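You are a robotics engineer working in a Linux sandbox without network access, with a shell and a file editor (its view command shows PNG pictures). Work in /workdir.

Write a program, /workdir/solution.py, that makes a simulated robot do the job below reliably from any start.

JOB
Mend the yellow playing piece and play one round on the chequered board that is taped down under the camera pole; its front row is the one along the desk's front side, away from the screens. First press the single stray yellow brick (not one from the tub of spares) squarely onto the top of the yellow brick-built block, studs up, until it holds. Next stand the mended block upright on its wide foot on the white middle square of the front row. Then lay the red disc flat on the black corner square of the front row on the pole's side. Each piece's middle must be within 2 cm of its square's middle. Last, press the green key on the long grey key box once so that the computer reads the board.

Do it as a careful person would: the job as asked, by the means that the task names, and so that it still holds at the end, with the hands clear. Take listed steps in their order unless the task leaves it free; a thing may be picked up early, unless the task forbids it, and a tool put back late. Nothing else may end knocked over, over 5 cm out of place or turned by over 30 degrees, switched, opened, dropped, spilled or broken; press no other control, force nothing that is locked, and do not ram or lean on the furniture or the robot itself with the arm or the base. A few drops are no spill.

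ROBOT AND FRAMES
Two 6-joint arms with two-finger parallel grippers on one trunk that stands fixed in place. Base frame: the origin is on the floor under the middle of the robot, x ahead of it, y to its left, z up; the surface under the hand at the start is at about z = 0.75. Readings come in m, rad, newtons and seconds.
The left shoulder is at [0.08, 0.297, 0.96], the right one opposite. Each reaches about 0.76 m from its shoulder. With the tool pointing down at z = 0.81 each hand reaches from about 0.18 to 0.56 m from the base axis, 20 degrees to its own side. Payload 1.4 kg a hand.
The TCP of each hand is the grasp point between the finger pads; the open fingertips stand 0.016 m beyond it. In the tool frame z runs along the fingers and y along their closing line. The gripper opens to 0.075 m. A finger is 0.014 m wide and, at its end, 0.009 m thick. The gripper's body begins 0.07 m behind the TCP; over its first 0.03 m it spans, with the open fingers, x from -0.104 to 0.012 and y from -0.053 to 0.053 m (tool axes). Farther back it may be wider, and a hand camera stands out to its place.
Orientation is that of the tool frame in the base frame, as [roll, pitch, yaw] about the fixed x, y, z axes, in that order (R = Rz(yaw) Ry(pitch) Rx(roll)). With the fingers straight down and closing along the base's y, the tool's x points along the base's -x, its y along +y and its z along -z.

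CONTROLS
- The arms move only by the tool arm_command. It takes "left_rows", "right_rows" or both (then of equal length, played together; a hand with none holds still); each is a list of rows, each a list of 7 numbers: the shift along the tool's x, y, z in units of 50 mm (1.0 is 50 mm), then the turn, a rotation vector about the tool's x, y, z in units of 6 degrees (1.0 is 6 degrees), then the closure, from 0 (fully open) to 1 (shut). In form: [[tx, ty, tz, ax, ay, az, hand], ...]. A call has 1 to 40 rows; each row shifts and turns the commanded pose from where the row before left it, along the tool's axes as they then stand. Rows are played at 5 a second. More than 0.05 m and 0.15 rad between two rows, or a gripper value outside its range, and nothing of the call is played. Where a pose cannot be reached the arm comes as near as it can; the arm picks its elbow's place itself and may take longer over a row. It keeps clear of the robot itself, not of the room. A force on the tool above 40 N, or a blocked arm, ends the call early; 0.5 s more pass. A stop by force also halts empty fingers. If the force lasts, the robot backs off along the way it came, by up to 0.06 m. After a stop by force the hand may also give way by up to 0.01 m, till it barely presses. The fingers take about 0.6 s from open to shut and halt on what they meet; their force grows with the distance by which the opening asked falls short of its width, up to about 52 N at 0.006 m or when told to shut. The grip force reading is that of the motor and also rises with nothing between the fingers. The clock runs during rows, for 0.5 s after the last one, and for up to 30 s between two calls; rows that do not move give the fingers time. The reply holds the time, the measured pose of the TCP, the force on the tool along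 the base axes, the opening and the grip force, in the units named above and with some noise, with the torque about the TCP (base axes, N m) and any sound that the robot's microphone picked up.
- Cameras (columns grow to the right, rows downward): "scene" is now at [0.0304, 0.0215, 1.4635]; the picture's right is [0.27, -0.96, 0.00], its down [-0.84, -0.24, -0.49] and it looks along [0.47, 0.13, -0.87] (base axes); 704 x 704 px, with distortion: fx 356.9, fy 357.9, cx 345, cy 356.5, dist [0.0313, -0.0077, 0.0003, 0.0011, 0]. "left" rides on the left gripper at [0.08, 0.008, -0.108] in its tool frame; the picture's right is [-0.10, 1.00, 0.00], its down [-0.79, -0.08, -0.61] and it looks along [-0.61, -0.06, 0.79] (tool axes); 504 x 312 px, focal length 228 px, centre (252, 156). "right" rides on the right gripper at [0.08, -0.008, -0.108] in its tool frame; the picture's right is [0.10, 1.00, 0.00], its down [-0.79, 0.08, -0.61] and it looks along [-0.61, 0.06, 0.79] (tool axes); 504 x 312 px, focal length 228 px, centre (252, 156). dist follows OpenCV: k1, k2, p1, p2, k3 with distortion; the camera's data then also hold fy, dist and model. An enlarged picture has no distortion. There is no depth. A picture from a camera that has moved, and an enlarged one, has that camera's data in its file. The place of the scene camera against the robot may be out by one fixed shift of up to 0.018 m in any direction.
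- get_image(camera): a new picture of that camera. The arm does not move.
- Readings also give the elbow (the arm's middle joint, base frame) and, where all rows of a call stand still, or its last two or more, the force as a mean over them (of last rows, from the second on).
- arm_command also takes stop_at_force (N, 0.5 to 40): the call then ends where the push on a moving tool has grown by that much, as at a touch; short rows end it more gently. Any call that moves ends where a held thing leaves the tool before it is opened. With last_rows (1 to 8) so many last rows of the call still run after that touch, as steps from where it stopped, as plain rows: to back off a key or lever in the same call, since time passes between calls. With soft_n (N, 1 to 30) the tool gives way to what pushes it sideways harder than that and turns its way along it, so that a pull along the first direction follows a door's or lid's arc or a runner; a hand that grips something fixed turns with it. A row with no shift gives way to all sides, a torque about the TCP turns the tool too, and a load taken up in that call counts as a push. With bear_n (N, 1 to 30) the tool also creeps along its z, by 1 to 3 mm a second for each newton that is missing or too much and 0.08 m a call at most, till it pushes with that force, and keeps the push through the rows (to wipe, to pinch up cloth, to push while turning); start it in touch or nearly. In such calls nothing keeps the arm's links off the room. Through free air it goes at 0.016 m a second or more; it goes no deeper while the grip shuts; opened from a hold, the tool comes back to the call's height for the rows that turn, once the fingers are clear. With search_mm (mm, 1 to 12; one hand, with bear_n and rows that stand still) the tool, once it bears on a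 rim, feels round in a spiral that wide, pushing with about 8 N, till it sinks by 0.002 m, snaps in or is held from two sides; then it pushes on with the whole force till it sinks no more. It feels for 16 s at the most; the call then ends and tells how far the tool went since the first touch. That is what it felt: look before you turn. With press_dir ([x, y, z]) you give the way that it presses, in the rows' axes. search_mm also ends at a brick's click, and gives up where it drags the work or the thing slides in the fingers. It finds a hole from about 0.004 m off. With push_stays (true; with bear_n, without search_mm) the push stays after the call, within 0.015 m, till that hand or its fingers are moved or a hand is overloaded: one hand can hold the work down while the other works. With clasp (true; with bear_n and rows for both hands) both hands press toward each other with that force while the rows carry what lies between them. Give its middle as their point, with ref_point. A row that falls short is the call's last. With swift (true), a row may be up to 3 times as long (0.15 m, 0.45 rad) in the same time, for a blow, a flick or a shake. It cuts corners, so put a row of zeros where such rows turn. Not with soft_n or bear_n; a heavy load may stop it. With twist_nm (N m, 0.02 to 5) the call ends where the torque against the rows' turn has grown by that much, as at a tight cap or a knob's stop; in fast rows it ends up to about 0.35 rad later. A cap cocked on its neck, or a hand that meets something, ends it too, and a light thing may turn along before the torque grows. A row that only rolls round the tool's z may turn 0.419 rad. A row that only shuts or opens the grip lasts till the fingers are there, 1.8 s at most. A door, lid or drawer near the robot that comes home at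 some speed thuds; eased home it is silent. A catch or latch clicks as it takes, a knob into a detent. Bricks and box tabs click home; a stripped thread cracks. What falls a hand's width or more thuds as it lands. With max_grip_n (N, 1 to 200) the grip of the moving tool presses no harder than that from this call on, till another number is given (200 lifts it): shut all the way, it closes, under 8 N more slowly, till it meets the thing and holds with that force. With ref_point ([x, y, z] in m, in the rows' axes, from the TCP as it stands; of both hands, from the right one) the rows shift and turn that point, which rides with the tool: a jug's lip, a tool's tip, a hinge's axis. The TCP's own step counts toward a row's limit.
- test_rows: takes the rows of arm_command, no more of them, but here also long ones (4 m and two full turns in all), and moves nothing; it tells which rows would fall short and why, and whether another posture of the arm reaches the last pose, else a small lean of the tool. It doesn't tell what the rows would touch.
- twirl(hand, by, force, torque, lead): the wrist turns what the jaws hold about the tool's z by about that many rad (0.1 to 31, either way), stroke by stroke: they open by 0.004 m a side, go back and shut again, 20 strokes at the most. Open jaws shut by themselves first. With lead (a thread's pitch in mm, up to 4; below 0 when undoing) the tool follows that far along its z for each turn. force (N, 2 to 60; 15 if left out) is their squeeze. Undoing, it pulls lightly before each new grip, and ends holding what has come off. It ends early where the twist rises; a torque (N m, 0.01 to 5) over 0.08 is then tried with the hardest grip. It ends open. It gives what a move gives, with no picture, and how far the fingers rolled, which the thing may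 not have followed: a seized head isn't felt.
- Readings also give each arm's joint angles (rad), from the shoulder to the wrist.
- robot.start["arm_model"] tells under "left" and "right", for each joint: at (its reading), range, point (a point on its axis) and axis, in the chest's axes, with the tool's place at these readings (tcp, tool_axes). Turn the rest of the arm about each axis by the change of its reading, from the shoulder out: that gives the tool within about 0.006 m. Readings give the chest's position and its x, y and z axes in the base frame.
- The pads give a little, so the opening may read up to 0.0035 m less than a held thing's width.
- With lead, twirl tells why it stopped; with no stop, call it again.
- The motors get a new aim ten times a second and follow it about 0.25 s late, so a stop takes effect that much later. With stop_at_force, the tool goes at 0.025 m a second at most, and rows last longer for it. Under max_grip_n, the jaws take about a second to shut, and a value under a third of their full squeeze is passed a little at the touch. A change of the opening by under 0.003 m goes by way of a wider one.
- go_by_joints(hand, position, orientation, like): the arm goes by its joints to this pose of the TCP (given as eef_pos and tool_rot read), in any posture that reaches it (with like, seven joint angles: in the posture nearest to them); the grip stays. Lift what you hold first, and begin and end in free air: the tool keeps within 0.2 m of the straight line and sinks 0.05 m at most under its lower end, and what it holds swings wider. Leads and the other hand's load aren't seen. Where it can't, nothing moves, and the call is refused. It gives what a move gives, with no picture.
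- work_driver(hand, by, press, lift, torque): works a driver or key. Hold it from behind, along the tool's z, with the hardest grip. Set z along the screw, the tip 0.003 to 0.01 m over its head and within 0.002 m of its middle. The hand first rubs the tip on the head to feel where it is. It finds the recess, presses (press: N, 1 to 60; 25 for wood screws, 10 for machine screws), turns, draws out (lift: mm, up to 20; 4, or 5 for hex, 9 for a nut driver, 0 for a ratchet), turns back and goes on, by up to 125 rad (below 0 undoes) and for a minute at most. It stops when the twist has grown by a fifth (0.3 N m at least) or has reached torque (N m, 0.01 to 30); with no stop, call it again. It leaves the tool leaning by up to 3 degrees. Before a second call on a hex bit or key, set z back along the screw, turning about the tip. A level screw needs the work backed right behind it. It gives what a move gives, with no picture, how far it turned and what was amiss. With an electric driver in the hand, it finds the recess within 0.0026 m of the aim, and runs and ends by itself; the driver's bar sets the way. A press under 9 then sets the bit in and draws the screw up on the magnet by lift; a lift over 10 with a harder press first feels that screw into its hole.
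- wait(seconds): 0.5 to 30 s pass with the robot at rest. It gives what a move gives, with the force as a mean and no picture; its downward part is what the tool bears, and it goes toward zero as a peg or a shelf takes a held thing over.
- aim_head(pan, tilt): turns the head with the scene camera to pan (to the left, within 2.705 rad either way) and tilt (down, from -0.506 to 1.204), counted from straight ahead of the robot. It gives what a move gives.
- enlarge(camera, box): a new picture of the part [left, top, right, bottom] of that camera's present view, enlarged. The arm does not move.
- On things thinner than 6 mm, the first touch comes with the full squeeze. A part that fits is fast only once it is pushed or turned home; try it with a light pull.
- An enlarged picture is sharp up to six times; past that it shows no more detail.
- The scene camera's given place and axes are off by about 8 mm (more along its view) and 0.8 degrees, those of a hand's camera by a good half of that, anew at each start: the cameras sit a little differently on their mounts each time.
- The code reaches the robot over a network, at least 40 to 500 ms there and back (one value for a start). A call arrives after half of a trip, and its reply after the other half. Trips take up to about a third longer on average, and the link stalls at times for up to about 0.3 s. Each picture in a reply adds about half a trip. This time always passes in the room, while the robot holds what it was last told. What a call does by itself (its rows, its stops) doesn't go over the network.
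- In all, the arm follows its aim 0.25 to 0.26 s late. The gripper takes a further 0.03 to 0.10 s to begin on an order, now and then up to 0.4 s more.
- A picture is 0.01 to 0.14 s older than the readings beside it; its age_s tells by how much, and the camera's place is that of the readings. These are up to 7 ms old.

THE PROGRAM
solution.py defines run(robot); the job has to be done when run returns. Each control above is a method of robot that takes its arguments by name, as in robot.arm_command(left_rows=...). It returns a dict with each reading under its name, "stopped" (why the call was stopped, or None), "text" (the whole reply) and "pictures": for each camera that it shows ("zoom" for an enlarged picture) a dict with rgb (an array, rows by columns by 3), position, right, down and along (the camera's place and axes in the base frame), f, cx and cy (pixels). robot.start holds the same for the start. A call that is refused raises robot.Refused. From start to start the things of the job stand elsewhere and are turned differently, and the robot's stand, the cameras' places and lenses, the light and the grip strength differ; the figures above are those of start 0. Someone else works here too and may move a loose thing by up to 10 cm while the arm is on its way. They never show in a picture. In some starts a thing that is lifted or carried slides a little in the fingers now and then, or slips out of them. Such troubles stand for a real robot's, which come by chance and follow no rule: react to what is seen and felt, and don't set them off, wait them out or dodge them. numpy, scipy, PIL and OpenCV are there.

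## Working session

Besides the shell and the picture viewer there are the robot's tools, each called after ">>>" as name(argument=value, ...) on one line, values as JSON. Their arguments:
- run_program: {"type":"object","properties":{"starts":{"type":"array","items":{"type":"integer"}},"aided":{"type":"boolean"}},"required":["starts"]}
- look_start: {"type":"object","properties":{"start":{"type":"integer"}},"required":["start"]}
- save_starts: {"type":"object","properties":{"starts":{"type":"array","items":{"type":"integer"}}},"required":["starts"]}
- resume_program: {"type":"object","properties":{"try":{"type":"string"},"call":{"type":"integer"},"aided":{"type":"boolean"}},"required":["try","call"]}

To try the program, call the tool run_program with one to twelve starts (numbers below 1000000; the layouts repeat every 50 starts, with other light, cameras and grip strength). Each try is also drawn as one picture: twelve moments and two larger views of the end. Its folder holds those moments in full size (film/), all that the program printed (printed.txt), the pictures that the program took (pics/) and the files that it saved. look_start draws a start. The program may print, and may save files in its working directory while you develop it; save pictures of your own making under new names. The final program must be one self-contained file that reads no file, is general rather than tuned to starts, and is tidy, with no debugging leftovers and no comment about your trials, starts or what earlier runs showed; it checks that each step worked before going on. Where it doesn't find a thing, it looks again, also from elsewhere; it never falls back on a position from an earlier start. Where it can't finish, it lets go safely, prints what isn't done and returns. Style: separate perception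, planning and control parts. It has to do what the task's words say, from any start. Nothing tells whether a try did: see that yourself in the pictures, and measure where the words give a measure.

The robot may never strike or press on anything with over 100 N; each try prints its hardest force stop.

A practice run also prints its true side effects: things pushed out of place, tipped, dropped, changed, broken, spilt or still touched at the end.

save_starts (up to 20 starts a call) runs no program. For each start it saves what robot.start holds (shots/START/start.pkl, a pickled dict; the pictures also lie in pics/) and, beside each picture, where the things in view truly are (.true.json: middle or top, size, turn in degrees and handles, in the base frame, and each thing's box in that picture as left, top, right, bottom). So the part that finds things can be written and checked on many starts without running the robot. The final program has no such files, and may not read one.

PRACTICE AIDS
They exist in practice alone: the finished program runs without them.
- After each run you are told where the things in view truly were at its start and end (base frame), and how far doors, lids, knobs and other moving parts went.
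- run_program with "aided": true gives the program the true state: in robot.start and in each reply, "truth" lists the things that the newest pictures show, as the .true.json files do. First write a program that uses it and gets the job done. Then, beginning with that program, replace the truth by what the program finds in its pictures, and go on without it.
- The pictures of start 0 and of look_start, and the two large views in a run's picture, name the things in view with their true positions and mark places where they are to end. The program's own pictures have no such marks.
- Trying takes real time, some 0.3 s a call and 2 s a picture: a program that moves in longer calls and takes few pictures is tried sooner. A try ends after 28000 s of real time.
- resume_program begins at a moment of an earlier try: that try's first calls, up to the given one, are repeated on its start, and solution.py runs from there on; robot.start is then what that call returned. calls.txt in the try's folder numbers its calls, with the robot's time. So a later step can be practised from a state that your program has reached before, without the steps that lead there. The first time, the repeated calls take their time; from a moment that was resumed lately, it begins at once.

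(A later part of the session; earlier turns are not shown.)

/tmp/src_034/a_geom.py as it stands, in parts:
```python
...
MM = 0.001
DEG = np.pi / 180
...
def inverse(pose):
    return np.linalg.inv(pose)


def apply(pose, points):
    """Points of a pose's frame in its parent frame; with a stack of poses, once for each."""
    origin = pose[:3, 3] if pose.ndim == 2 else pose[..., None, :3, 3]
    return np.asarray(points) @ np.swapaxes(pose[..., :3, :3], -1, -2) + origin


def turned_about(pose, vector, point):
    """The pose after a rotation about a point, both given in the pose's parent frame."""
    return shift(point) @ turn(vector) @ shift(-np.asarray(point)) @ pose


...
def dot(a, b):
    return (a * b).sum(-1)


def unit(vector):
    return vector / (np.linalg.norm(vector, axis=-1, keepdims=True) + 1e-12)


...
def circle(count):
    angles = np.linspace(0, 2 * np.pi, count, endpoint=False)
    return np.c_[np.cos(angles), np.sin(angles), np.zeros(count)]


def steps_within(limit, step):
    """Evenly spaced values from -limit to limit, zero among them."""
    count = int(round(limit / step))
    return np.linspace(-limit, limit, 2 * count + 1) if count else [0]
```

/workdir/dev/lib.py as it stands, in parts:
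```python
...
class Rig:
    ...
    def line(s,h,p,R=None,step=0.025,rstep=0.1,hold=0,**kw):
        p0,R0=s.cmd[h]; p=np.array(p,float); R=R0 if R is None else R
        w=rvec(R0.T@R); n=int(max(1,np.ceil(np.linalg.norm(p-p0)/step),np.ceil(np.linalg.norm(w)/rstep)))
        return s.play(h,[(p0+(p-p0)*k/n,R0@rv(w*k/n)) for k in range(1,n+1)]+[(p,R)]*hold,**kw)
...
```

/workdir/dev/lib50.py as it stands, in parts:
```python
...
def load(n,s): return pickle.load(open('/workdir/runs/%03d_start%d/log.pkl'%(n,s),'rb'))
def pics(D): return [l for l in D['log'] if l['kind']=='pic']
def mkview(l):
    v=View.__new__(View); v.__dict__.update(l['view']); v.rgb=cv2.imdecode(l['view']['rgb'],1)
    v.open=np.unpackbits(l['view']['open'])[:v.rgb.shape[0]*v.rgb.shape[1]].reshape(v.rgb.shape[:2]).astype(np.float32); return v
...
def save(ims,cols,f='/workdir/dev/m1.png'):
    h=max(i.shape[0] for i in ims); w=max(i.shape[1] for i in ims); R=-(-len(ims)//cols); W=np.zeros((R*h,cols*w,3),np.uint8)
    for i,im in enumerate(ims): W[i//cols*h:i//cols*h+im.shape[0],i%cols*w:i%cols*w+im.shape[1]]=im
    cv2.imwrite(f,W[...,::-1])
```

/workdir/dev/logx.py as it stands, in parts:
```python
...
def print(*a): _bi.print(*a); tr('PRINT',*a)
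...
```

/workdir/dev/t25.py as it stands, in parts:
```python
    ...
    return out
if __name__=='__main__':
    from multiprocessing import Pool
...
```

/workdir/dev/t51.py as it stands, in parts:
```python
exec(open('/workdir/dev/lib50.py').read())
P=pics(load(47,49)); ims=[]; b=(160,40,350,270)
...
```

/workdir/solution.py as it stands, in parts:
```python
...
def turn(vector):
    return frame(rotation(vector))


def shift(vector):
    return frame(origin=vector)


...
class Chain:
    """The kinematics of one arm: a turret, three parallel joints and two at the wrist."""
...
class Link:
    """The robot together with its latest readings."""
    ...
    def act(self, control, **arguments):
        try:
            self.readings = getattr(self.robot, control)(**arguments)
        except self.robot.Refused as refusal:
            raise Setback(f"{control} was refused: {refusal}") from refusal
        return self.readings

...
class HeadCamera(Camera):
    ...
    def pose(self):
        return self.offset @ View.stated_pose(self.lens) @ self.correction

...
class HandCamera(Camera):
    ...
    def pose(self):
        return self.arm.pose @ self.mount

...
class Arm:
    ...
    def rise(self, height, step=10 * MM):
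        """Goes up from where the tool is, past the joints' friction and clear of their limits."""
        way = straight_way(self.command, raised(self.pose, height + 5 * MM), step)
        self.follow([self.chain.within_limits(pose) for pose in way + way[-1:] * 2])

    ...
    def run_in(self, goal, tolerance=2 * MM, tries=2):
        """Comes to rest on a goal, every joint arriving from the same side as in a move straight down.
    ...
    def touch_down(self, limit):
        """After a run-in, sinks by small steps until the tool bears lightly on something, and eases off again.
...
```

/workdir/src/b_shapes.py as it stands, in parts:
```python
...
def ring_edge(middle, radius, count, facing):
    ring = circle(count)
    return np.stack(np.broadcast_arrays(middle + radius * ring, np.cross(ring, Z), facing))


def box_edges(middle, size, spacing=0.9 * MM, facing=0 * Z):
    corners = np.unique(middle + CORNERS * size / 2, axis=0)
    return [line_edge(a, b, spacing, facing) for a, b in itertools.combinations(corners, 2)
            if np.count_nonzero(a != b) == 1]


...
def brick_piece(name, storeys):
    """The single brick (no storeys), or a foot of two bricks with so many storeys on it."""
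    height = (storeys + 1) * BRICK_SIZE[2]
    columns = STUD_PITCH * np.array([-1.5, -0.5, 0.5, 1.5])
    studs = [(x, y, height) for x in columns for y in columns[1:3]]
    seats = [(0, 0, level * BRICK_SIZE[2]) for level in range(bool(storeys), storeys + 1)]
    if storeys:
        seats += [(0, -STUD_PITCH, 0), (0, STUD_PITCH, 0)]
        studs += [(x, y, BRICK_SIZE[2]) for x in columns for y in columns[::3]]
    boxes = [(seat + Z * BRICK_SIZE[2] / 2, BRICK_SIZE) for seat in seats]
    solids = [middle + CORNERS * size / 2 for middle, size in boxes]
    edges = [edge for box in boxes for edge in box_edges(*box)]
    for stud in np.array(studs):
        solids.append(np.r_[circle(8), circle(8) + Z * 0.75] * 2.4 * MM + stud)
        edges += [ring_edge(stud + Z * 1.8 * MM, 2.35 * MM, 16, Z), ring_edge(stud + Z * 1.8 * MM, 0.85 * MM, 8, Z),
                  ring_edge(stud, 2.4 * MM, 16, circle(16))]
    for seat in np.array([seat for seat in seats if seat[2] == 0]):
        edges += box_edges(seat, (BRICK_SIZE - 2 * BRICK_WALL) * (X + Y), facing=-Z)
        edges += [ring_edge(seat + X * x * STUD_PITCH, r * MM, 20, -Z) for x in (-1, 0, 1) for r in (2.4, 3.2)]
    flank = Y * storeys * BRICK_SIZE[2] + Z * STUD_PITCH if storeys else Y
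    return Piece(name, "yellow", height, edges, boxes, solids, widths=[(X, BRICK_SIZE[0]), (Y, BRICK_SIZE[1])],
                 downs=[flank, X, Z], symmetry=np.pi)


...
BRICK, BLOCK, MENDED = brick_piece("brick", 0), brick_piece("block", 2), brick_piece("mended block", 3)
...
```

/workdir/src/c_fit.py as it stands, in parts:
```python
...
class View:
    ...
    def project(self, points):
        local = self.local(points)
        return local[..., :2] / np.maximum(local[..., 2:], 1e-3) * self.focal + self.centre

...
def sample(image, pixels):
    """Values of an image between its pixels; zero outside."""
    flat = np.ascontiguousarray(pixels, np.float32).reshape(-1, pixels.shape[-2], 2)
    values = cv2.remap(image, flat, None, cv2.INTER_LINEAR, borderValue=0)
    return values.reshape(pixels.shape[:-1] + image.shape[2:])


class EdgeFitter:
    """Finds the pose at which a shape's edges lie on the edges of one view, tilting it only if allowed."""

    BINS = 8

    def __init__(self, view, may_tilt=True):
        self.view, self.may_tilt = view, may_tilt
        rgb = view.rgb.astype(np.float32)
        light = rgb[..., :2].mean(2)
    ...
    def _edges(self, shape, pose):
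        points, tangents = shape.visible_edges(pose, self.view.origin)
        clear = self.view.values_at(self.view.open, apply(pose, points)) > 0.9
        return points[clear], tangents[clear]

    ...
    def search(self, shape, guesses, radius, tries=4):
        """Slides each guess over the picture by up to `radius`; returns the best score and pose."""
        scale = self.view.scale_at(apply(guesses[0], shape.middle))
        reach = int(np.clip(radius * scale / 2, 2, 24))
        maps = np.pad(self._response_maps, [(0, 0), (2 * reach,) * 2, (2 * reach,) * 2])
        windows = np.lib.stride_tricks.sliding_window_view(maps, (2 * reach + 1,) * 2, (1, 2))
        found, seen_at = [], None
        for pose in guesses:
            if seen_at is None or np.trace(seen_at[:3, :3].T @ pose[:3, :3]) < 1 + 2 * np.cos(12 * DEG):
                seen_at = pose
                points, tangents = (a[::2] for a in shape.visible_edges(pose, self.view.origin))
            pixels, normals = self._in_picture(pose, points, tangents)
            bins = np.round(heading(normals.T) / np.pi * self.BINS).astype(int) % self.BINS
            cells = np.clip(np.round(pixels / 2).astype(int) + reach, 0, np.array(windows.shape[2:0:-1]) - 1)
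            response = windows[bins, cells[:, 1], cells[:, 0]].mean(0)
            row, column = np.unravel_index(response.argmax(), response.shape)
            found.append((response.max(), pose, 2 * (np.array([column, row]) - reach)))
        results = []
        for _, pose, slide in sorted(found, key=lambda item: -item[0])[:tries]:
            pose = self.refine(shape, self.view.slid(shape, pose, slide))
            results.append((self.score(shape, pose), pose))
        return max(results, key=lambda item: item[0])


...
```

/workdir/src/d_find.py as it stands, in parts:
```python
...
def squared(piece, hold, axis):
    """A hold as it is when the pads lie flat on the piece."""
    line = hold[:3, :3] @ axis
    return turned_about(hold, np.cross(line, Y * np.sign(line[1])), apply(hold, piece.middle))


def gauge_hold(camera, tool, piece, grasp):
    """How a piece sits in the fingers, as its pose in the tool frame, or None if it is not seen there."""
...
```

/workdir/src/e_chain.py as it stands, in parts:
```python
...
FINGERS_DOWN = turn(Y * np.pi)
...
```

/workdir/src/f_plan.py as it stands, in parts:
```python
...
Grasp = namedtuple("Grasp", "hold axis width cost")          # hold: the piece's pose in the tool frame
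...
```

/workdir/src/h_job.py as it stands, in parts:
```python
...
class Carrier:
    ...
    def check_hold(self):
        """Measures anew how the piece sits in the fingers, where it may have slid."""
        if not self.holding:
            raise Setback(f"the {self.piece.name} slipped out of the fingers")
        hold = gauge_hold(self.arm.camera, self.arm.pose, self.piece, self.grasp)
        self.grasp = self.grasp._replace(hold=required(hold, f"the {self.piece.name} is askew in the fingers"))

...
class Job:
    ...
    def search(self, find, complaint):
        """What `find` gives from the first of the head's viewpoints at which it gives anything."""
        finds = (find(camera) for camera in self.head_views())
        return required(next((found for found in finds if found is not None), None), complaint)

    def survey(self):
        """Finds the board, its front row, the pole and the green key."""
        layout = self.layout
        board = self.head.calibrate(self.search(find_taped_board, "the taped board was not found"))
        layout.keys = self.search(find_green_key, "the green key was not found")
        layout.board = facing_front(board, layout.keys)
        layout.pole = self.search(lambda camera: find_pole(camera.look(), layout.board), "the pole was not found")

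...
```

```bash
cd /workdir; cat > dev/t52.py <<'E'
# gauge_hold on logged steep grasps, under variants of the scoring
exec(open('/workdir/dev/lib50.py').read())
CASES=[(34,73,40),(35,23,40),(40,17,45),(40,23,40),(44,23,40),(45,80,45),(45,82,50),(45,88,45),(47,49,40),(45,87,30),(45,89,30),(34,66,30),(34,75,30),(45,78,20),(45,79,-5)]
class Cam:
    def __init__(s,v): s.v=v
    def look(s,*a,**k): return s.v
ang=lambda H:np.degrees(np.arcsin((FINGERS_DOWN@H)[0,2]))
def data():
    for n,s,lean in CASES:
        for l in pics(load(n,s)):
            if l['tag']=='gauge_hold' and l['fits'] and l['fits'][0][2]=='MENDED':
                H=inverse(l['tool'])@l['fits'][0][1]; axis=X if abs(H[1,0])>0.7 else Y
                H=squared(MENDED,H,axis); a=ang(H)
                if abs(a-lean)>12: continue
                H0=turned_about(H,Y*(lean-a)*DEG,Z*10*MM)
                if abs(ang(H0)-lean)>0.5: H0=turned_about(H,-Y*(lean-a)*DEG,Z*10*MM)
                yield (n,s,lean,'w32' if axis is X else 'w16'),mkview(l),l['tool'],Grasp(H0,axis,0,0)
DATA=list(data())
def test(name,piece=None):
    out=defaultdict(list)
    for key,v,tool,g in DATA:
        H=gauge_hold(Cam(v),tool,piece or MENDED,g); out[key].append(None if H is None else round(ang(H)-key[2],1))
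    e=np.array([abs(x) for v in out.values() for x in v if x is not None])
    print('==',name,'rms %.2f max %.1f'%(np.sqrt((e**2).mean()),e.max()),'; '.join('%d:%d %d%s %s'%(*k,' '.join(map(str,v))) for k,v in out.items()))
if __name__=='__main__':
    test('now')
    _score=EdgeFitter.score; _search=EdgeFitter.search
    src=open('/workdir/src/b_shapes.py').read()
    for w in (0.2,0.35):
        G=dict(globals()); exec(src.replace('ring_edge(stud + Z * 1.8 * MM, 2.35 * MM, 16, Z)','ring_edge(stud + Z * 1.8 * MM, 2.35 * MM, 16, unit(Z+%f*circle(16)))'%w),G)
        test('ring %.2f'%w,G['MENDED'])
    import inspect
    s=open('/workdir/src/c_fit.py').read()
    for ch in (0.3,0.45):
        G=dict(globals()); exec(s.replace("return max(results, key=lambda item: item[0])","return max(results, key=lambda item: (item[0]-%f)*len(self._edges(shape,item[1])[0]))"%ch),G)
        EdgeFitter.search=G['EdgeFitter'].search; test('sum %.2f'%ch)
E
python3 dev/t52.py
```

```text
== now rms 2.62 max 9.6 34:73 40w16 0.0 0.7 0.6; 35:23 40w16 0.6; 40:17 45w32 4.1 5.9 5.3; 40:23 40w16 0.8; 40:23 40w32 -1.1 -2.1 -1.0; 44:23 40w16 1.1 -0.8 3.9; 45:80 45w32 3.1 3.6 3.2; 45:82 50w32 0.3 0.2 0.4; 45:88 45w16 5.6 4.8 -0.9; 47:49 40w32 -0.8 9.6 0.7; 45:87 30w32 0.0 -0.4 -0.6; 45:89 30w16 1.6 2.2 2.0; 34:66 30w16 -0.4 -0.0 0.1; 34:75 30w32 0.5 0.4 1.3; 45:78 20w32 -0.1 -0.0 0.6; 45:79 -5w32 0.4 0.4 0.3
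== ring 0.20 rms 3.35 max 9.5 34:73 40w16 0.0 0.8 0.7; 35:23 40w16 0.5; 40:17 45w32 4.7 5.9 5.3; 40:23 40w16 0.7; 40:23 40w32 -1.0 -2.3 9.2; 44:23 40w16 1.1 4.1 4.0; 45:80 45w32 2.9 3.4 3.1; 45:82 50w32 0.3 0.3 0.4; 45:88 45w16 5.0 4.9 5.3; 47:49 40w32 0.9 9.5 8.3; 45:87 30w32 0.0 -0.4 -0.7; 45:89 30w16 1.6 2.4 2.1; 34:66 30w16 -0.4 -0.0 0.1; 34:75 30w32 0.5 0.4 1.3; 45:78 20w32 -0.1 -0.0 0.6; 45:79 -5w32 0.4 0.4 0.3
== ring 0.35 rms 2.66 max 6.9 34:73 40w16 -0.2 0.7 0.7; 35:23 40w16 0.5; 40:17 45w32 4.6 5.9 5.1; 40:23 40w16 0.6; 40:23 40w32 -1.0 -1.5 -4.3; 44:23 40w16 1.2 4.1 3.9; 45:80 45w32 3.0 3.4 3.1; 45:82 50w32 0.3 0.3 0.4; 45:88 45w16 5.0 5.1 5.2; 47:49 40w32 0.9 -0.4 6.9; 45:87 30w32 0.0 -0.7 -0.8; 45:89 30w16 1.6 2.3 2.1; 34:66 30w16 -0.4 0.2 0.2; 34:75 30w32 0.4 0.1 0.8; 45:78 20w32 -0.1 -0.0 0.6; 45:79 -5w32 0.4 0.4 0.3
== sum 0.30 rms 1.98 max 5.9 34:73 40w16 0.0 0.7 0.6; 35:23 40w16 0.6; 40:17 45w32 4.1 5.9 5.3; 40:23 40w16 0.8; 40:23 40w32 -1.1 -2.1 -1.0; 44:23 40w16 0.9 -0.8 -0.9; 45:80 45w32 3.1 3.6 3.2; 45:82 50w32 0.3 0.2 0.4; 45:88 45w16 1.0 4.8 -2.7; 47:49 40w32 -0.8 0.3 0.7; 45:87 30w32 0.0 -0.4 -0.6; 45:89 30w16 1.6 2.2 2.4; 34:66 30w16 -0.4 -0.0 0.1; 34:75 30w32 0.5 0.4 1.3; 45:78 20w32 -0.1 -0.0 0.6; 45:79 -5w32 0.5 0.4 0.5
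== sum 0.45 rms 1.97 max 5.9 34:73 40w16 0.0 0.7 0.6; 35:23 40w16 0.6; 40:17 45w32 4.1 5.9 5.3; 40:23 40w16 0.8; 40:23 40w32 -1.1 -2.1 -1.0; 44:23 40w16 0.9 -0.8 -1.1; 45:80 45w32 3.1 3.6 3.2; 45:82 50w32 0.3 0.2 0.4; 45:88 45w16 1.0 4.8 -2.7; 47:49 40w32 -0.8 0.3 0.7; 45:87 30w32 0.0 -0.4 -0.6; 45:89 30w16 1.6 2.2 2.0; 34:66 30w16 -0.4 -0.0 0.1; 34:75 30w32 0.5 0.4 1.3; 45:78 20w32 -0.1 -0.0 0.6; 45:79 -5w32 0.4 0.4 0.5
```

```bash
cd /workdir; cat > dev/t53.py <<'E'
exec(open('/workdir/dev/t52.py').read().split("if __name__")[0])
def visible(self,pose,eye,graze):
    sight = unit(apply(inverse(pose), eye) - self.points) + 1e-9
    seen = (dot(self.facing, sight) > graze) | ~self.facing.any(1)
    for middle, size in self.boxes:
        near = (middle - size / 2 + 1e-5 - self.points) / sight
        far = (middle + size / 2 - 1e-5 - self.points) / sight
        enters, leaves = np.minimum(near, far).max(1), np.maximum(near, far).min(1)
        seen &= ~((enters < leaves) & (leaves > 0))
    seen &= ~self.sides.any(1) | ((self.sides*sight).max(1)>graze)
    return seen
def with_sides(p):
    p=copy.copy(p); S=np.zeros_like(p.points); i=0
    for m,s in p.boxes:
        for e in box_edges(m,s):
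            n=e.shape[1]; d=e[0]-m; S[i:i+n]=np.sign(d)*(abs(abs(d)-s/2)<1e-6)*(abs(e[1])<0.5); i+=n
    p.sides=S; return p
def frozen(p,pose,eye,graze):
    k=visible(p,pose,eye,graze); q=copy.copy(p); q.points,q.tangents,q.facing,q.boxes=p.points[k],p.tangents[k],0*p.facing[k],(); return q
M2=with_sides(MENDED)
def run(name,graze,off=0,freeze=True):
    out=defaultdict(list)
    for key,v,tool,g in DATA:
        H=turned_about(g.hold,Y*off*DEG,Z*10*MM)
        if freeze: q=frozen(M2,tool@H,v.origin,graze)
        else:
            q=copy.copy(M2); q.visible_edges=lambda pose,eye:(lambda k:(M2.points[k],M2.tangents[k]))(visible(M2,pose,eye,graze))
        s,T=EdgeFitter(v).search(q,[tool@turned_about(H,Y*a,Z*10*MM) for a in steps_within(6*DEG,3*DEG)],3*MM)
        out[key].append((round(ang(inverse(tool)@T)-key[2],1),s))
    e=np.array([abs(x[0]) for v in out.values() for x in v])
    print('==',name,'rms %.2f max %.1f'%(np.sqrt((e**2).mean()),e.max()),'smin %.2f'%min(x[1] for v in out.values() for x in v),'; '.join('%d%s %s'%(*k[2:],' '.join(str(x[0]) for x in v)) for k,v in out.items()))
if __name__=='__main__':
  for g in (0.12,0.25,0.35): run('free %.2f'%g,g,freeze=False); run('frozen %.2f'%g,g); run('frozen+4 %.2f'%g,g,4); run('frozen-4 %.2f'%g,g,-4)
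E
python3 dev/t53.py
```

```text
== free 0.12 rms 2.63 max 7.5 smin 0.58 40w16 0.0 -0.2 0.6; 40w16 0.6; 45w32 3.8 5.1 4.7; 40w16 0.8; 40w32 -1.1 6.3 6.9; 40w16 0.9 5.0 3.7; 45w32 2.1 0.4 0.4; 50w32 -1.5 -0.1 0.2; 45w16 5.7 0.4 -0.9; 40w32 -0.9 0.4 7.5; 30w32 0.0 -0.4 -0.7; 30w16 1.6 2.2 2.0; 30w16 -0.4 -0.1 0.1; 30w32 0.5 0.4 1.3; 20w32 -0.1 -0.0 0.6; -5w32 0.4 0.4 0.3
== frozen 0.12 rms 2.01 max 7.1 smin 0.58 40w16 0.0 -0.2 0.6; 40w16 0.6; 45w32 3.8 5.1 4.7; 40w16 0.8; 40w32 -1.2 -2.1 -1.0; 40w16 1.1 -0.8 -1.1; 45w32 1.8 0.4 0.4; 50w32 -1.6 -0.1 0.2; 45w16 5.6 0.4 -0.9; 40w32 -0.7 0.3 7.1; 30w32 0.0 -0.4 -0.7; 30w16 1.6 2.2 2.0; 30w16 -0.4 -0.1 0.1; 30w32 0.5 0.4 1.3; 20w32 -0.1 0.0 0.6; -5w32 0.4 0.4 0.5
== frozen+4 0.12 rms 2.13 max 6.6 smin 0.55 40w16 0.0 0.4 0.6; 40w16 -0.8; 45w32 3.8 2.6 4.7; 40w16 -0.5; 40w32 -1.7 6.6 -3.8; 40w16 0.9 4.0 -1.6; 45w32 2.1 0.4 0.7; 50w32 -2.5 1.5 1.5; 45w16 5.3 -0.8 0.3; 40w32 -1.8 -1.2 -3.0; 30w32 0.0 -0.3 -0.7; 30w16 1.6 2.3 2.0; 30w16 -0.3 0.1 0.1; 30w32 0.5 0.8 1.3; 20w32 0.1 0.3 0.6; -5w32 0.5 0.4 0.5
== frozen-4 0.12 rms 1.62 max 3.9 smin 0.58 40w16 0.0 0.6 0.6; 40w16 0.6; 45w32 2.1 3.7 3.9; 40w16 0.9; 40w32 -1.2 -1.4 -3.3; 40w16 0.9 -0.8 -0.9; 45w32 2.9 3.4 3.3; 50w32 -1.2 -0.0 0.2; 45w16 -0.6 3.9 -0.9; 40w32 -0.4 0.3 0.5; 30w32 0.0 -0.4 -0.4; 30w16 1.6 2.2 2.0; 30w16 -0.4 0.1 0.1; 30w32 0.5 0.4 0.8; 20w32 -0.3 -0.2 0.4; -5w32 0.4 0.4 0.5
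== free 0.25 rms 2.29 max 6.3 smin 0.55 40w16 -0.1 0.9 0.8; 40w16 -0.8; 45w32 3.8 5.0 4.7; 40w16 -0.0; 40w32 -1.7 6.3 -2.5; 40w16 1.4 -1.4 -2.0; 45w32 1.9 0.5 0.3; 50w32 -1.7 -0.3 0.0; 45w16 4.8 4.3 5.8; 40w32 -1.7 -1.7 -3.1; 30w32 0.0 -0.4 -0.6; 30w16 1.5 2.2 2.0; 30w16 -0.3 0.1 0.1; 30w32 0.5 0.4 0.9; 20w32 -0.2 -0.1 0.6; -5w32 0.4 0.4 0.4
== frozen 0.25 rms 1.94 max 5.4 smin 0.55 40w16 -0.1 0.9 0.8; 40w16 -0.8; 45w32 3.8 5.0 4.7; 40w16 0.8; 40w32 -1.3 -4.7 -2.5; 40w16 1.2 -1.3 -1.5; 45w32 1.9 0.4 0.4; 50w32 -1.5 -0.3 0.1; 45w16 5.4 1.0 0.9; 40w32 -1.7 -1.7 -3.1; 30w32 0.0 -0.4 -0.6; 30w16 1.6 2.1 2.0; 30w16 -0.4 0.1 0.1; 30w32 0.5 0.4 0.9; 20w32 -0.2 -0.1 0.6; -5w32 0.4 0.4 0.4
== frozen+4 0.25 rms 2.51 max 6.7 smin 0.55 40w16 -0.1 0.8 0.8; 40w16 0.3; 45w32 3.7 5.2 4.7; 40w16 0.5; 40w32 -1.7 6.7 -2.8; 40w16 0.9 3.9 -1.6; 45w32 1.9 0.6 1.1; 50w32 -3.0 1.4 1.6; 45w16 5.2 5.5 5.5; 40w32 -1.7 -1.5 -3.1; 30w32 0.0 -0.7 -1.2; 30w16 1.4 2.5 2.1; 30w16 -0.4 0.1 0.1; 30w32 0.5 0.8 1.4; 20w32 0.0 0.2 0.6; -5w32 0.4 0.4 0.5
== frozen-4 0.25 rms 1.80 max 5.1 smin 0.56 40w16 0.0 0.6 0.6; 40w16 0.3; 45w32 3.8 5.0 4.6; 40w16 0.5; 40w32 -1.6 -2.0 -2.5; 40w16 0.9 -1.4 -1.5; 45w32 2.1 0.4 -5.1; 50w32 -1.4 -0.2 0.1; 45w16 -0.1 -0.9 -0.9; 40w32 -1.7 -1.7 -3.0; 30w32 0.0 -0.3 -0.4; 30w16 1.6 2.2 2.0; 30w16 -0.4 0.1 0.1; 30w32 0.5 0.4 0.8; 20w32 -0.3 0.3 0.4; -5w32 0.4 0.4 0.5
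== free 0.35 rms 3.06 max 8.1 smin 0.62 40w16 -0.1 0.7 0.7; 40w16 3.4; 45w32 3.6 4.9 4.7; 40w16 3.9; 40w32 4.1 5.2 6.2; 40w16 -0.4 3.3 6.3; 45w32 1.8 0.3 0.0; 50w32 -6.5 -0.2 0.0; 45w16 -2.6 4.3 5.8; 40w32 -1.7 -1.4 8.1; 30w32 -1.1 -1.8 -1.7; 30w16 1.3 2.6 0.4; 30w16 -0.6 -0.3 0.5; 30w32 0.4 0.4 0.6; 20w32 -0.1 -0.2 0.6; -5w32 0.4 0.4 0.5
== frozen 0.35 rms 2.41 max 6.1 smin 0.58 40w16 -0.1 0.9 0.8; 40w16 -3.3; 45w32 3.6 4.9 4.7; 40w16 -0.5; 40w32 -1.1 -4.8 -2.5; 40w16 -0.4 -1.6 -1.6; 45w32 1.8 -6.1 0.3; 50w32 -1.6 -0.3 0.1; 45w16 -5.2 4.3 5.5; 40w32 -1.8 -1.7 -3.1; 30w32 -1.2 -1.8 -2.1; 30w16 1.3 0.8 0.3; 30w16 -0.6 0.2 0.1; 30w32 0.5 0.4 1.0; 20w32 -0.1 -0.2 0.6; -5w32 0.5 0.4 0.4
== frozen+4 0.35 rms 2.34 max 5.5 smin 0.64 40w16 -0.4 -1.2 -1.7; 40w16 -0.9; 45w32 3.7 4.9 4.7; 40w16 -0.6; 40w32 -2.0 5.4 -2.5; 40w16 -0.4 -3.2 -3.1; 45w32 1.8 0.5 1.8; 50w32 -2.9 1.2 1.7; 45w16 -2.6 4.3 5.5; 40w32 -2.0 -0.7 -3.2; 30w32 -1.2 -2.4 -2.1; 30w16 1.3 2.6 2.1; 30w16 -0.6 0.2 0.2; 30w32 -0.3 -0.8 -0.6; 20w32 0.0 0.3 0.5; -5w32 0.4 0.4 0.5
== frozen-4 0.35 rms 2.45 max 8.5 smin 0.55 40w16 -0.1 0.9 0.8; 40w16 -0.8; 45w32 3.7 4.8 4.3; 40w16 -0.5; 40w32 -1.6 -1.6 -5.8; 40w16 1.0 -1.4 -1.0; 45w32 1.9 0.3 -3.6; 50w32 -8.5 -0.3 0.1; 45w16 -2.5 -4.6 4.3; 40w32 -1.8 -1.5 -3.0; 30w32 0.0 -0.4 -0.6; 30w16 1.5 2.0 2.0; 30w16 -0.4 0.1 0.1; 30w32 0.5 0.4 0.8; 20w32 -0.3 0.1 0.4; -5w32 1.1 0.3 0.4
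```

```bash
cd /workdir; cat > dev/t54.py <<'E'
exec(open('/workdir/dev/lib50.py').read())
import os
R=[]
for d in sorted(glob.glob('/workdir/runs/034_start*')+glob.glob('/workdir/runs/045_start*')):
    D=pickle.load(open(d+'/log.pkl','rb')); o=[]
    for l in pics(D):
        if l['tag'] in('sight_piece','place') and l['fits'] and l['tool'] is not None:
            s,T,n,_=max(l['fits'],key=lambda f:f[0])
            if T[2,2]<0.9: continue
            w=np.degrees(np.cross(Z,T[:3,2])); t=l['tool']; y=unit(t[:3,1]*[1,1,0]); f=np.cross(y,Z)
            R.append((n,w@y,w@f)); o.append('%s%s(%.1f %.1f)'%(l['cam'][0],n[:3],w@y,w@f))
    print(os.path.basename(d)[-2:],' '.join(o))
for n in set(r[0] for r in R):
    a=np.array([r[1:] for r in R if r[0]==n]); print(n,len(a),'mean',a.mean(0),'sd',a.std(0),'norm',np.percentile(np.hypot(*a.T),[50,90,100]))
E
python3 dev/t54.py
cat > dev/x53.py <<'E'

def run(robot):
    link=Link(robot); side='left'
    class A(Arm):
        def __init__(s):
            s.link,s.side=link,side
            import pickle,glob
            S=pickle.load(open('/workdir/runs/047_start49/log.pkl','rb'))['start']
            s.chain=Chain(S,side); s.command=s.pose; s.closure=1.0; s.run_lag=None; s.free_force=s.force
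    arm=A()
    def truth():
        T=robot.enlarge(camera='left',box=[190,50,330,180])['truth']
        return {k[:3]:(v['tilt'],v['foot_top_z'][0]) for k,v in T.items() if k in('middle brick','block')}
    p0=arm.pose.copy(); p0[2,3]=0.790
    for k,tilt in enumerate((3,-3,4,-4,5,-5,6,-6,7,-7)):
        arm.rise(20*MM)
        goal=p0@turn(-Y*tilt*DEG)
        arm.run_in(shift(Z*20*MM)@goal,tries=1); arm.run_in(goal,tries=3)
        a=truth()
        out=[]; link.readings['heard']=''
        heard=[]; act=link.act
        def spy(c,**k):
            r=act(c,**k); heard.append(r.get('heard') or ''); out.append(round(arm.push,1)); return r
        link.act=spy
        arm.touch_down(26*MM); link.act=act
        print('tilt',tilt,a,'maxpush',max(out),len(out),''.join(heard),truth())
        if 'pop' in ''.join(heard): break
E
cat src/*.py dev/x53.py > solution.py
```

```text
53 lBRI(-2.1 -2.4) lBLO(1.3 2.5) lMEN(1.6 2.4) lBOA(2.6 1.0) lBOA(2.6 0.8) lDIS(-1.8 2.0) lBOA(0.9 2.2) lBOA(0.9 2.3)
59 lBRI(-0.7 -0.3) lBLO(1.1 -0.5) lMEN(-1.0 1.3) lBOA(-0.4 -0.4) lBOA(-0.7 -0.3) rDIS(2.0 -1.8) rBOA(-0.4 -2.4) rBOA(-0.4 -2.5)
62 lBRI(-2.3 2.7) lBLO(-2.3 -1.8) lMEN(-2.5 -1.6) lBOA(-0.4 1.9) lBOA(-0.4 2.0) rDIS(-1.9 -1.3) rBOA(-3.4 -0.3) rBOA(-3.6 -0.1)
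64 lBRI(0.5 1.1) lBLO(-2.1 -0.3) lMEN(-2.1 1.7) lBOA(-1.1 1.6) lBOA(-1.1 1.8) lDIS(-1.6 1.7) lBOA(-0.8 1.7) lBOA(-0.8 1.7)
66 lBRI(1.8 2.1) lBLO(2.6 -0.1) lMEN(-0.6 -1.3) lBOA(2.1 0.6) lBOA(2.1 0.4) lDIS(1.3 -0.1) lBOA(1.1 -1.5) lBOA(1.0 -1.6)
69 lBRI(1.6 -0.9) lBLO(-1.3 -1.3) lMEN(-1.9 -0.0) lBOA(-0.1 0.6) lBOA(-0.2 0.7) lDIS(2.3 -2.5) rDIS(-4.4 1.7) rBOA(-3.8 1.1) rBOA(-3.9 0.9)
70 lBRI(1.3 -3.5) lBLO(2.2 -2.5) lMEN(-2.2 -3.6) lBOA(-2.8 -4.2) lBOA(-2.9 -4.0) rDIS(-1.5 3.5) rBOA(1.5 3.3) rBOA(1.6 3.4)
71 lBRI(3.4 -2.1) lBLO(-2.5 0.1) lMEN(0.2 -2.7) lBOA(-0.2 -2.6) lBOA(-0.2 -2.7) lDIS(-1.5 -2.5) lBOA(1.1 -2.5) lBOA(1.1 -2.5)
72 lBRI(-1.9 1.3) lBLO(-2.0 -0.1) lMEN(-2.2 0.0) lBOA(-1.0 0.1) lBOA(-1.0 0.1) lDIS(-1.4 -0.1) lBOA(-1.0 0.2) lBOA(-0.8 0.2)
73 lBRI(-2.6 1.3) lBLO(-2.7 2.5) lMEN(-2.0 0.6) lBOA(-2.8 -2.8) lBOA(-2.7 -3.0) lDIS(-3.9 -3.0) lBOA(-2.1 -3.9) lBOA(-1.8 -4.2)
75 lBRI(0.4 -0.7) lBLO(0.6 0.4) lMEN(-0.4 -0.6) lBOA(0.7 -0.3) lBOA(0.5 -0.3) lDIS(-0.8 -1.0) lBOA(0.6 -0.2) lBOA(0.5 -0.3)
77 lBRI(-1.4 1.2) lBLO(-0.0 1.0) lMEN(-0.1 0.5) lBOA(-0.9 0.6) lBOA(-0.9 0.6) lDIS(-1.4 -0.1) lBOA(-0.5 0.1) lBOA(-0.6 0.1)
78 lBRI(2.6 -3.3) lBLO(-0.8 -0.8) lMEN(-1.0 0.4) lBOA(1.0 -0.0) lBOA(1.1 0.2) lDIS(-0.3 -0.5) lBOA(0.6 -0.5) lBOA(0.6 -0.6)
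79 lBRI(1.4 -0.3) lBLO(0.6 0.2) lMEN(1.0 1.2) lBOA(-1.4 -1.3) lBOA(-1.1 -1.4) lDIS(0.8 -2.7) lBOA(0.4 -4.0) lBOA(0.9 -3.9)
80 lBRI(-1.5 -0.1) lBLO(2.3 0.4) rMEN(-4.0 2.4) rBOA(-0.6 3.9) rBOA(-0.5 4.0) lDIS(-1.9 1.1) lBOA(1.0 -1.7) lBOA(0.8 -1.7)
81 lBRI(4.0 -0.7) lBLO(0.6 -4.6) lMEN(-1.1 -4.9) lBOA(4.5 -2.0) lBOA(4.4 -2.2) lDIS(4.1 -2.5) lBOA(3.1 -3.9) lBOA(3.0 -4.2)
82 lBRI(-5.5 1.4) lBLO(0.2 -8.1) rMEN(1.3 2.1) rBOA(2.5 2.4) rBOA(2.5 2.6) rDIS(2.8 1.5) rBOA(2.9 1.7) rBOA(2.9 1.7)
83 lBRI(-0.3 0.3) lBLO(1.6 -0.2) lMEN(-0.1 -1.9) lBOA(-2.7 -0.1) lBOA(-2.6 0.3) lDIS(-1.3 -0.8) lBOA(-0.2 -0.9) lBOA(-0.5 -0.7)
84 lBLO(1.4 0.2) lBRI(1.1 2.0) lBLO(-0.4 0.0) lMEN(0.0 0.3) lBOA(-0.2 -0.8) lBOA(-0.2 -0.9) lDIS(-0.5 0.4) lBOA(0.6 0.4) lBOA(0.5 0.4)
85 lBRI(-0.3 2.8) lBLO(-1.9 2.8) lMEN(-2.6 -2.1) lBOA(-2.6 -0.5) lBOA(-2.9 -0.5) lDIS(-3.6 0.0) lBOA(-2.2 0.3) lBOA(-2.0 0.3)
86 lBRI(1.1 -2.3) lBLO(-0.3 2.3) lMEN(3.5 -0.1) lBOA(0.0 3.9) lBOA(0.3 4.0) lDIS(2.3 -0.3) lBOA(2.5 -2.1) lBOA(2.4 -2.3)
87 lBRI(2.2 -2.4) lBLO(1.4 3.1) lMEN(2.5 -0.5) lBOA(3.9 1.8) lBOA(3.9 1.8) rDIS(-2.9 1.8) rBOA(-2.0 -1.5) rBOA(-1.9 -1.5)
88 lBRI(2.5 -5.0) lBLO(-1.4 -3.3) lMEN(-3.6 0.3) lBOA(-3.7 -3.7) lBOA(-3.4 -3.8) rDIS(-1.4 -1.2) rBOA(-2.5 0.9) rBOA(-2.6 0.9)
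89 lBRI(-1.8 -1.3) lBLO(-2.2 -2.0) lMEN(-1.9 0.2) lBOA(-1.6 -0.8) lBOA(-1.8 -0.7) rDIS(-0.4 1.1) rBOA(-2.0 -0.6) rBOA(-2.1 -0.7)
BLOCK 25 mean [-0.15 -0.41] sd [1.64 2.4 ] norm [2.3  3.62 8.06]
DISC 25 mean [-0.68 -0.22] sd [2.12 1.69] norm [2.35 4.33 4.89]
BOARD 96 mean [-0.21 -0.32] sd [1.98 2.02] norm [2.44 4.36 5.23]
MENDED 24 mean [-0.8  -0.24] sd [1.82 1.81] norm [2.33 4.05 4.97]
BRICK 24 mean [ 0.14 -0.38] sd [2.2  2.06] norm [2.67 4.18 5.67]
```

>>> resume_program(try="046_start49", call=108, aided=true)

```text
start 49: the program crashed; ended at 175 s after 5 calls; force stops 0; side effects: block/lower is still touched; block/middle is still touched; block/cap is still touched; picture: runs/052_start49/film.png
truly, at the start (base frame, m): middle brick middle [0.307, 0.034, 0.774], turned 153.0 degrees; block middle [0.311, 0.041, 0.755], turned 153.0 degrees; front centre square top [0.629, 0.113, 0.753], turned -90.0 degrees; disc middle [0.352, -0.169, 0.753], turned 18.0 degrees; front right square top [0.629, 0.055, 0.753], turned -90.0 degrees; read key middle [0.649, -0.194, 0.782], slid to -0.0 (shut 0.0, open 0.002); lower brick middle [0.307, 0.034, 0.764], turned 153.0 degrees; foot brick middle [0.303, 0.027, 0.755], turned 153.0 degrees; top brick middle [0.42, 0.18, 0.755], turned -90.0 degrees; hint key middle [0.649, -0.228, 0.781], slid to -0.0 (shut 0.0, open 0.002); new key middle [0.649, -0.262, 0.781], slid to -0.0 (shut 0.0, open 0.002); key box middle [0.645, -0.27, 0.765], turned -90.0 degrees; save key middle [0.649, -0.296, 0.781], slid to -0.0 (shut 0.0, open 0.002); level dial middle [0.647, -0.34, 0.788], turned to 0.0 degrees (shut 0.0, open 70.0)
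truly, at the end (base frame, m): middle brick middle [0.628, 0.12, 0.788], turned -105.0 degrees; block middle [0.621, 0.122, 0.768], turned -105.0 degrees; front centre square top [0.629, 0.113, 0.753], turned -90.0 degrees; disc middle [0.352, -0.169, 0.753], turned 18.0 degrees; front right square top [0.629, 0.055, 0.753], turned -90.0 degrees; read key middle [0.649, -0.194, 0.782], slid to -0.0 (shut 0.0, open 0.002); top brick middle [0.628, 0.12, 0.798], turned 75.0 degrees; lower brick middle [0.629, 0.12, 0.778], turned -105.0 degrees; blue data plug middle [0.769, 0.409, 0.758], turned -62.0 degrees; hint key middle [0.649, -0.228, 0.781], slid to -0.0 (shut 0.0, open 0.002); upright monitor middle [0.958, -0.013, 0.943], turned -90.0 degrees; new key middle [0.649, -0.262, 0.781], slid to -0.0 (shut 0.0, open 0.002); key box middle [0.645, -0.27, 0.765], turned -90.0 degrees; save key middle [0.649, -0.296, 0.781], slid to -0.0 (shut 0.0, open 0.002); level dial middle [0.647, -0.34, 0.788], turned to 0.0 degrees (shut 0.0, open 70.0); camera shutter middle [0.673, 0.091, 1.225], slid to 0.022 (shut 0.0, open 0.022)
truly, parts that move: read key slides from 0 (shut) to 2 (open) mm: -0 at the start, -0 to -0 on the way, -0 at the end; hint key slides from 0 (shut) to 2 (open) mm: -0 at the start, -0 to -0 on the way, -0 at the end; new key slides from 0 (shut) to 2 (open) mm: -0 at the start, -0 to -0 on the way, -0 at the end; save key slides from 0 (shut) to 2 (open) mm: -0 at the start, -0 to -0 on the way, -0 at the end; level dial turns from 0 (shut) to 70 (open) degrees: 0 at the start, 0 to 0 on the way, 0 at the end; dimmer key slides from 0 (shut) to 2 (open) mm: -0 at the start, -0 to -0 on the way, -0 at the end; camera shutter slides from 0 (shut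) to 22 (open) mm: 22 at the start, 22 to 22 on the way, 22 at the end
Traceback (most recent call last):
  File "solution.py", line 1912, in run
    a=truth()
  File "solution.py", line 1906, in truth
    return {k[:3]:(v['tilt'],v['foot_top_z'][0]) for k,v in T.items() if k in('middle brick','block')}
                                                            ^^^^^^^
AttributeError: 'list' object has no attribute 'items'
```

```bash
cd /workdir; python3 - <<'E'
s=open('dev/x53.py').read()
s=s.replace("for k,v in T.items() if k in('middle brick','block')}","for k,v in [(t['name'],t) for t in T] if k in('middle brick','block')}")
open('dev/x53.py','w').write(s)
E
cat src/*.py dev/x53.py > solution.py
```

```text
(no output)
```

>>> resume_program(try="046_start49", call=108, aided=true)

```text
start 49: the program ran to its end; ended at 458 s after 225 calls; force stops 0; side effects: block/lower is still touched; block/middle is still touched; block/cap is still touched; picture: runs/053_start49/film.png
truly, at the start (base frame, m): middle brick middle [0.307, 0.034, 0.774], turned 153.0 degrees; block middle [0.311, 0.041, 0.755], turned 153.0 degrees; front centre square top [0.629, 0.113, 0.753], turned -90.0 degrees; disc middle [0.352, -0.169, 0.753], turned 18.0 degrees; front right square top [0.629, 0.055, 0.753], turned -90.0 degrees; read key middle [0.649, -0.194, 0.782], slid to -0.0 (shut 0.0, open 0.002); lower brick middle [0.307, 0.034, 0.764], turned 153.0 degrees; foot brick middle [0.303, 0.027, 0.755], turned 153.0 degrees; top brick middle [0.42, 0.18, 0.755], turned -90.0 degrees; hint key middle [0.649, -0.228, 0.781], slid to -0.0 (shut 0.0, open 0.002); new key middle [0.649, -0.262, 0.781], slid to -0.0 (shut 0.0, open 0.002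); key box middle [0.645, -0.27, 0.765], turned -90.0 degrees; save key middle [0.649, -0.296, 0.781], slid to -0.0 (shut 0.0, open 0.002); level dial middle [0.647, -0.34, 0.788], turned to 0.0 degrees (shut 0.0, open 70.0)
truly, at the end (base frame, m): middle brick middle [0.632, 0.117, 0.779], turned -104.0 degrees; block middle [0.622, 0.119, 0.76], turned -104.0 degrees; front centre square top [0.629, 0.113, 0.753], turned -90.0 degrees; disc middle [0.352, -0.169, 0.753], turned 18.0 degrees; front right square top [0.629, 0.055, 0.753], turned -90.0 degrees; read key middle [0.649, -0.194, 0.782], slid to -0.0 (shut 0.0, open 0.002); top brick middle [0.633, 0.117, 0.788], turned 76.0 degrees; lower brick middle [0.631, 0.117, 0.769], turned -104.0 degrees; blue data plug middle [0.769, 0.409, 0.758], turned -62.0 degrees; hint key middle [0.649, -0.228, 0.781], slid to -0.0 (shut 0.0, open 0.002); upright monitor middle [0.958, -0.013, 0.943], turned -90.0 degrees; new key middle [0.649, -0.262, 0.781], slid to -0.0 (shut 0.0, open 0.002); key box middle [0.645, -0.27, 0.765], turned -90.0 degrees; save key middle [0.649, -0.296, 0.781], slid to -0.0 (shut 0.0, open 0.002); level dial middle [0.647, -0.34, 0.788], turned to 0.0 degrees (shut 0.0, open 70.0); camera shutter middle [0.673, 0.091, 1.225], slid to 0.022 (shut 0.0, open 0.022)
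truly, parts that move: read key slides from 0 (shut) to 2 (open) mm: -0 at the start, -0 to -0 on the way, -0 at the end; hint key slides from 0 (shut) to 2 (open) mm: -0 at the start, -0 to -0 on the way, -0 at the end; new key slides from 0 (shut) to 2 (open) mm: -0 at the start, -0 to -0 on the way, -0 at the end; save key slides from 0 (shut) to 2 (open) mm: -0 at the start, -0 to -0 on the way, -0 at the end; level dial turns from 0 (shut) to 70 (open) degrees: 0 at the start, 0 to 0 on the way, 0 at the end; dimmer key slides from 0 (shut) to 2 (open) mm: -0 at the start, -0 to -0 on the way, -0 at the end; camera shutter slides from 0 (shut) to 22 (open) mm: 22 at the start, 22 to 22 on the way, 22 at the end; upright monitor power key slides from 0 (shut) to 2 (open) mm: -0 at the start, -0 to -0 on the way, -0 at the end
tilt 3 {'mid': (3, 0.785), 'blo': (3, 0.765)} maxpush 1.7 20  {'mid': (3, 0.772), 'blo': (3, 0.753)}
tilt -3 {'mid': (4, 0.779), 'blo': (4, 0.761)} maxpush 1.4 15  {'mid': (3, 0.772), 'blo': (3, 0.754)}
tilt 4 {'mid': (3, 0.783), 'blo': (4, 0.764)} maxpush 2.3 16  {'mid': (4, 0.773), 'blo': (4, 0.753)}
tilt -4 {'mid': (4, 0.781), 'blo': (4, 0.762)} maxpush 1.4 18  {'mid': (3, 0.773), 'blo': (3, 0.754)}
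tilt 5 {'mid': (4, 0.783), 'blo': (4, 0.763)} maxpush 1.9 17  {'mid': (5, 0.773), 'blo': (4, 0.753)}
tilt -5 {'mid': (5, 0.781), 'blo': (6, 0.763)} maxpush 1.2 19  {'mid': (4, 0.773), 'blo': (4, 0.754)}
tilt 6 {'mid': (5, 0.783), 'blo': (6, 0.763)} maxpush 1.5 18  {'mid': (6, 0.773), 'blo': (6, 0.753)}
tilt -6 {'mid': (6, 0.781), 'blo': (6, 0.762)} maxpush 1.2 18  {'mid': (5, 0.773), 'blo': (5, 0.754)}
tilt 7 {'mid': (6, 0.783), 'blo': (6, 0.763)} maxpush 2.1 16  {'mid': (7, 0.773), 'blo': (7, 0.753)}
tilt -7 {'mid': (8, 0.779), 'blo': (8, 0.761)} maxpush 1.1 15  {'mid': (7, 0.773), 'blo': (7, 0.755)}
```

>>> save_starts(starts=[40,41,42,43,44,45,46,47,48,49])

```text
shots/40: start.pkl, pics/000_scene.true.json, pics/000_right.true.json, pics/000_left.true.json
shots/41: start.pkl, pics/000_scene.true.json, pics/000_right.true.json, pics/000_left.true.json
shots/42: start.pkl, pics/000_scene.true.json, pics/000_right.true.json, pics/000_left.true.json
shots/43: start.pkl, pics/000_scene.true.json, pics/000_right.true.json, pics/000_left.true.json
shots/44: start.pkl, pics/000_scene.true.json, pics/000_right.true.json, pics/000_left.true.json
shots/45: start.pkl, pics/000_scene.true.json, pics/000_right.true.json, pics/000_left.true.json
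shots/46: start.pkl, pics/000_scene.true.json, pics/000_right.true.json, pics/000_left.true.json
shots/47: start.pkl, pics/000_scene.true.json, pics/000_right.true.json, pics/000_left.true.json
shots/48: start.pkl, pics/000_scene.true.json, pics/000_right.true.json, pics/000_left.true.json
shots/49: start.pkl, pics/000_scene.true.json, pics/000_right.true.json, pics/000_left.true.json
```

```bash
cd /workdir; cat > dev/t55.py <<'E'
exec(open('/workdir/dev/lib50.py').read())
ims=[]
for n,s in ((47,47),(47,49),(45,83),(45,86)):
    P=pics(load(n,s)); l=[p for p in P if p['tag']=='find_taped_board' and p['fits']][0]; B=l['fits'][0][1]
    B=max((B@turn(Z*q*np.pi/2) for q in range(4)),key=lambda T:T[0,0])
    v=mkview(P[0]); g=np.stack(np.meshgrid(np.arange(0.25,-0.25,-0.001),np.arange(0.45,-0.3,-0.001),indexing='ij'),-1)
    pts=apply(B,np.c_[g.reshape(-1,2),np.zeros(g.size//2)]); im=sample(v.rgb.astype(np.float32),v.project(pts).reshape(g.shape))
    v2=mkview(l); im2=sample(v2.rgb.astype(np.float32),v2.project(pts).reshape(g.shape)); im=np.where(im2.sum(2,keepdims=True)>0,im2,im)
    im=np.ascontiguousarray((255*(im/255)**0.55).astype(np.uint8))
    for k in range(0,750,50): cv2.putText(im,str(450-k),(k,495),0,0.35,(255,255,0)); cv2.line(im,(k,470),(k,485),(255,255,0))
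    for k in range(0,500,50): cv2.putText(im,str(250-k),(12,k+4),0,0.35,(255,255,0)); cv2.line(im,(0,k),(10,k),(255,255,0))
    ims.append(im)
save(ims,2)
E
python3 dev/t55.py
```

```text
(no output)
```

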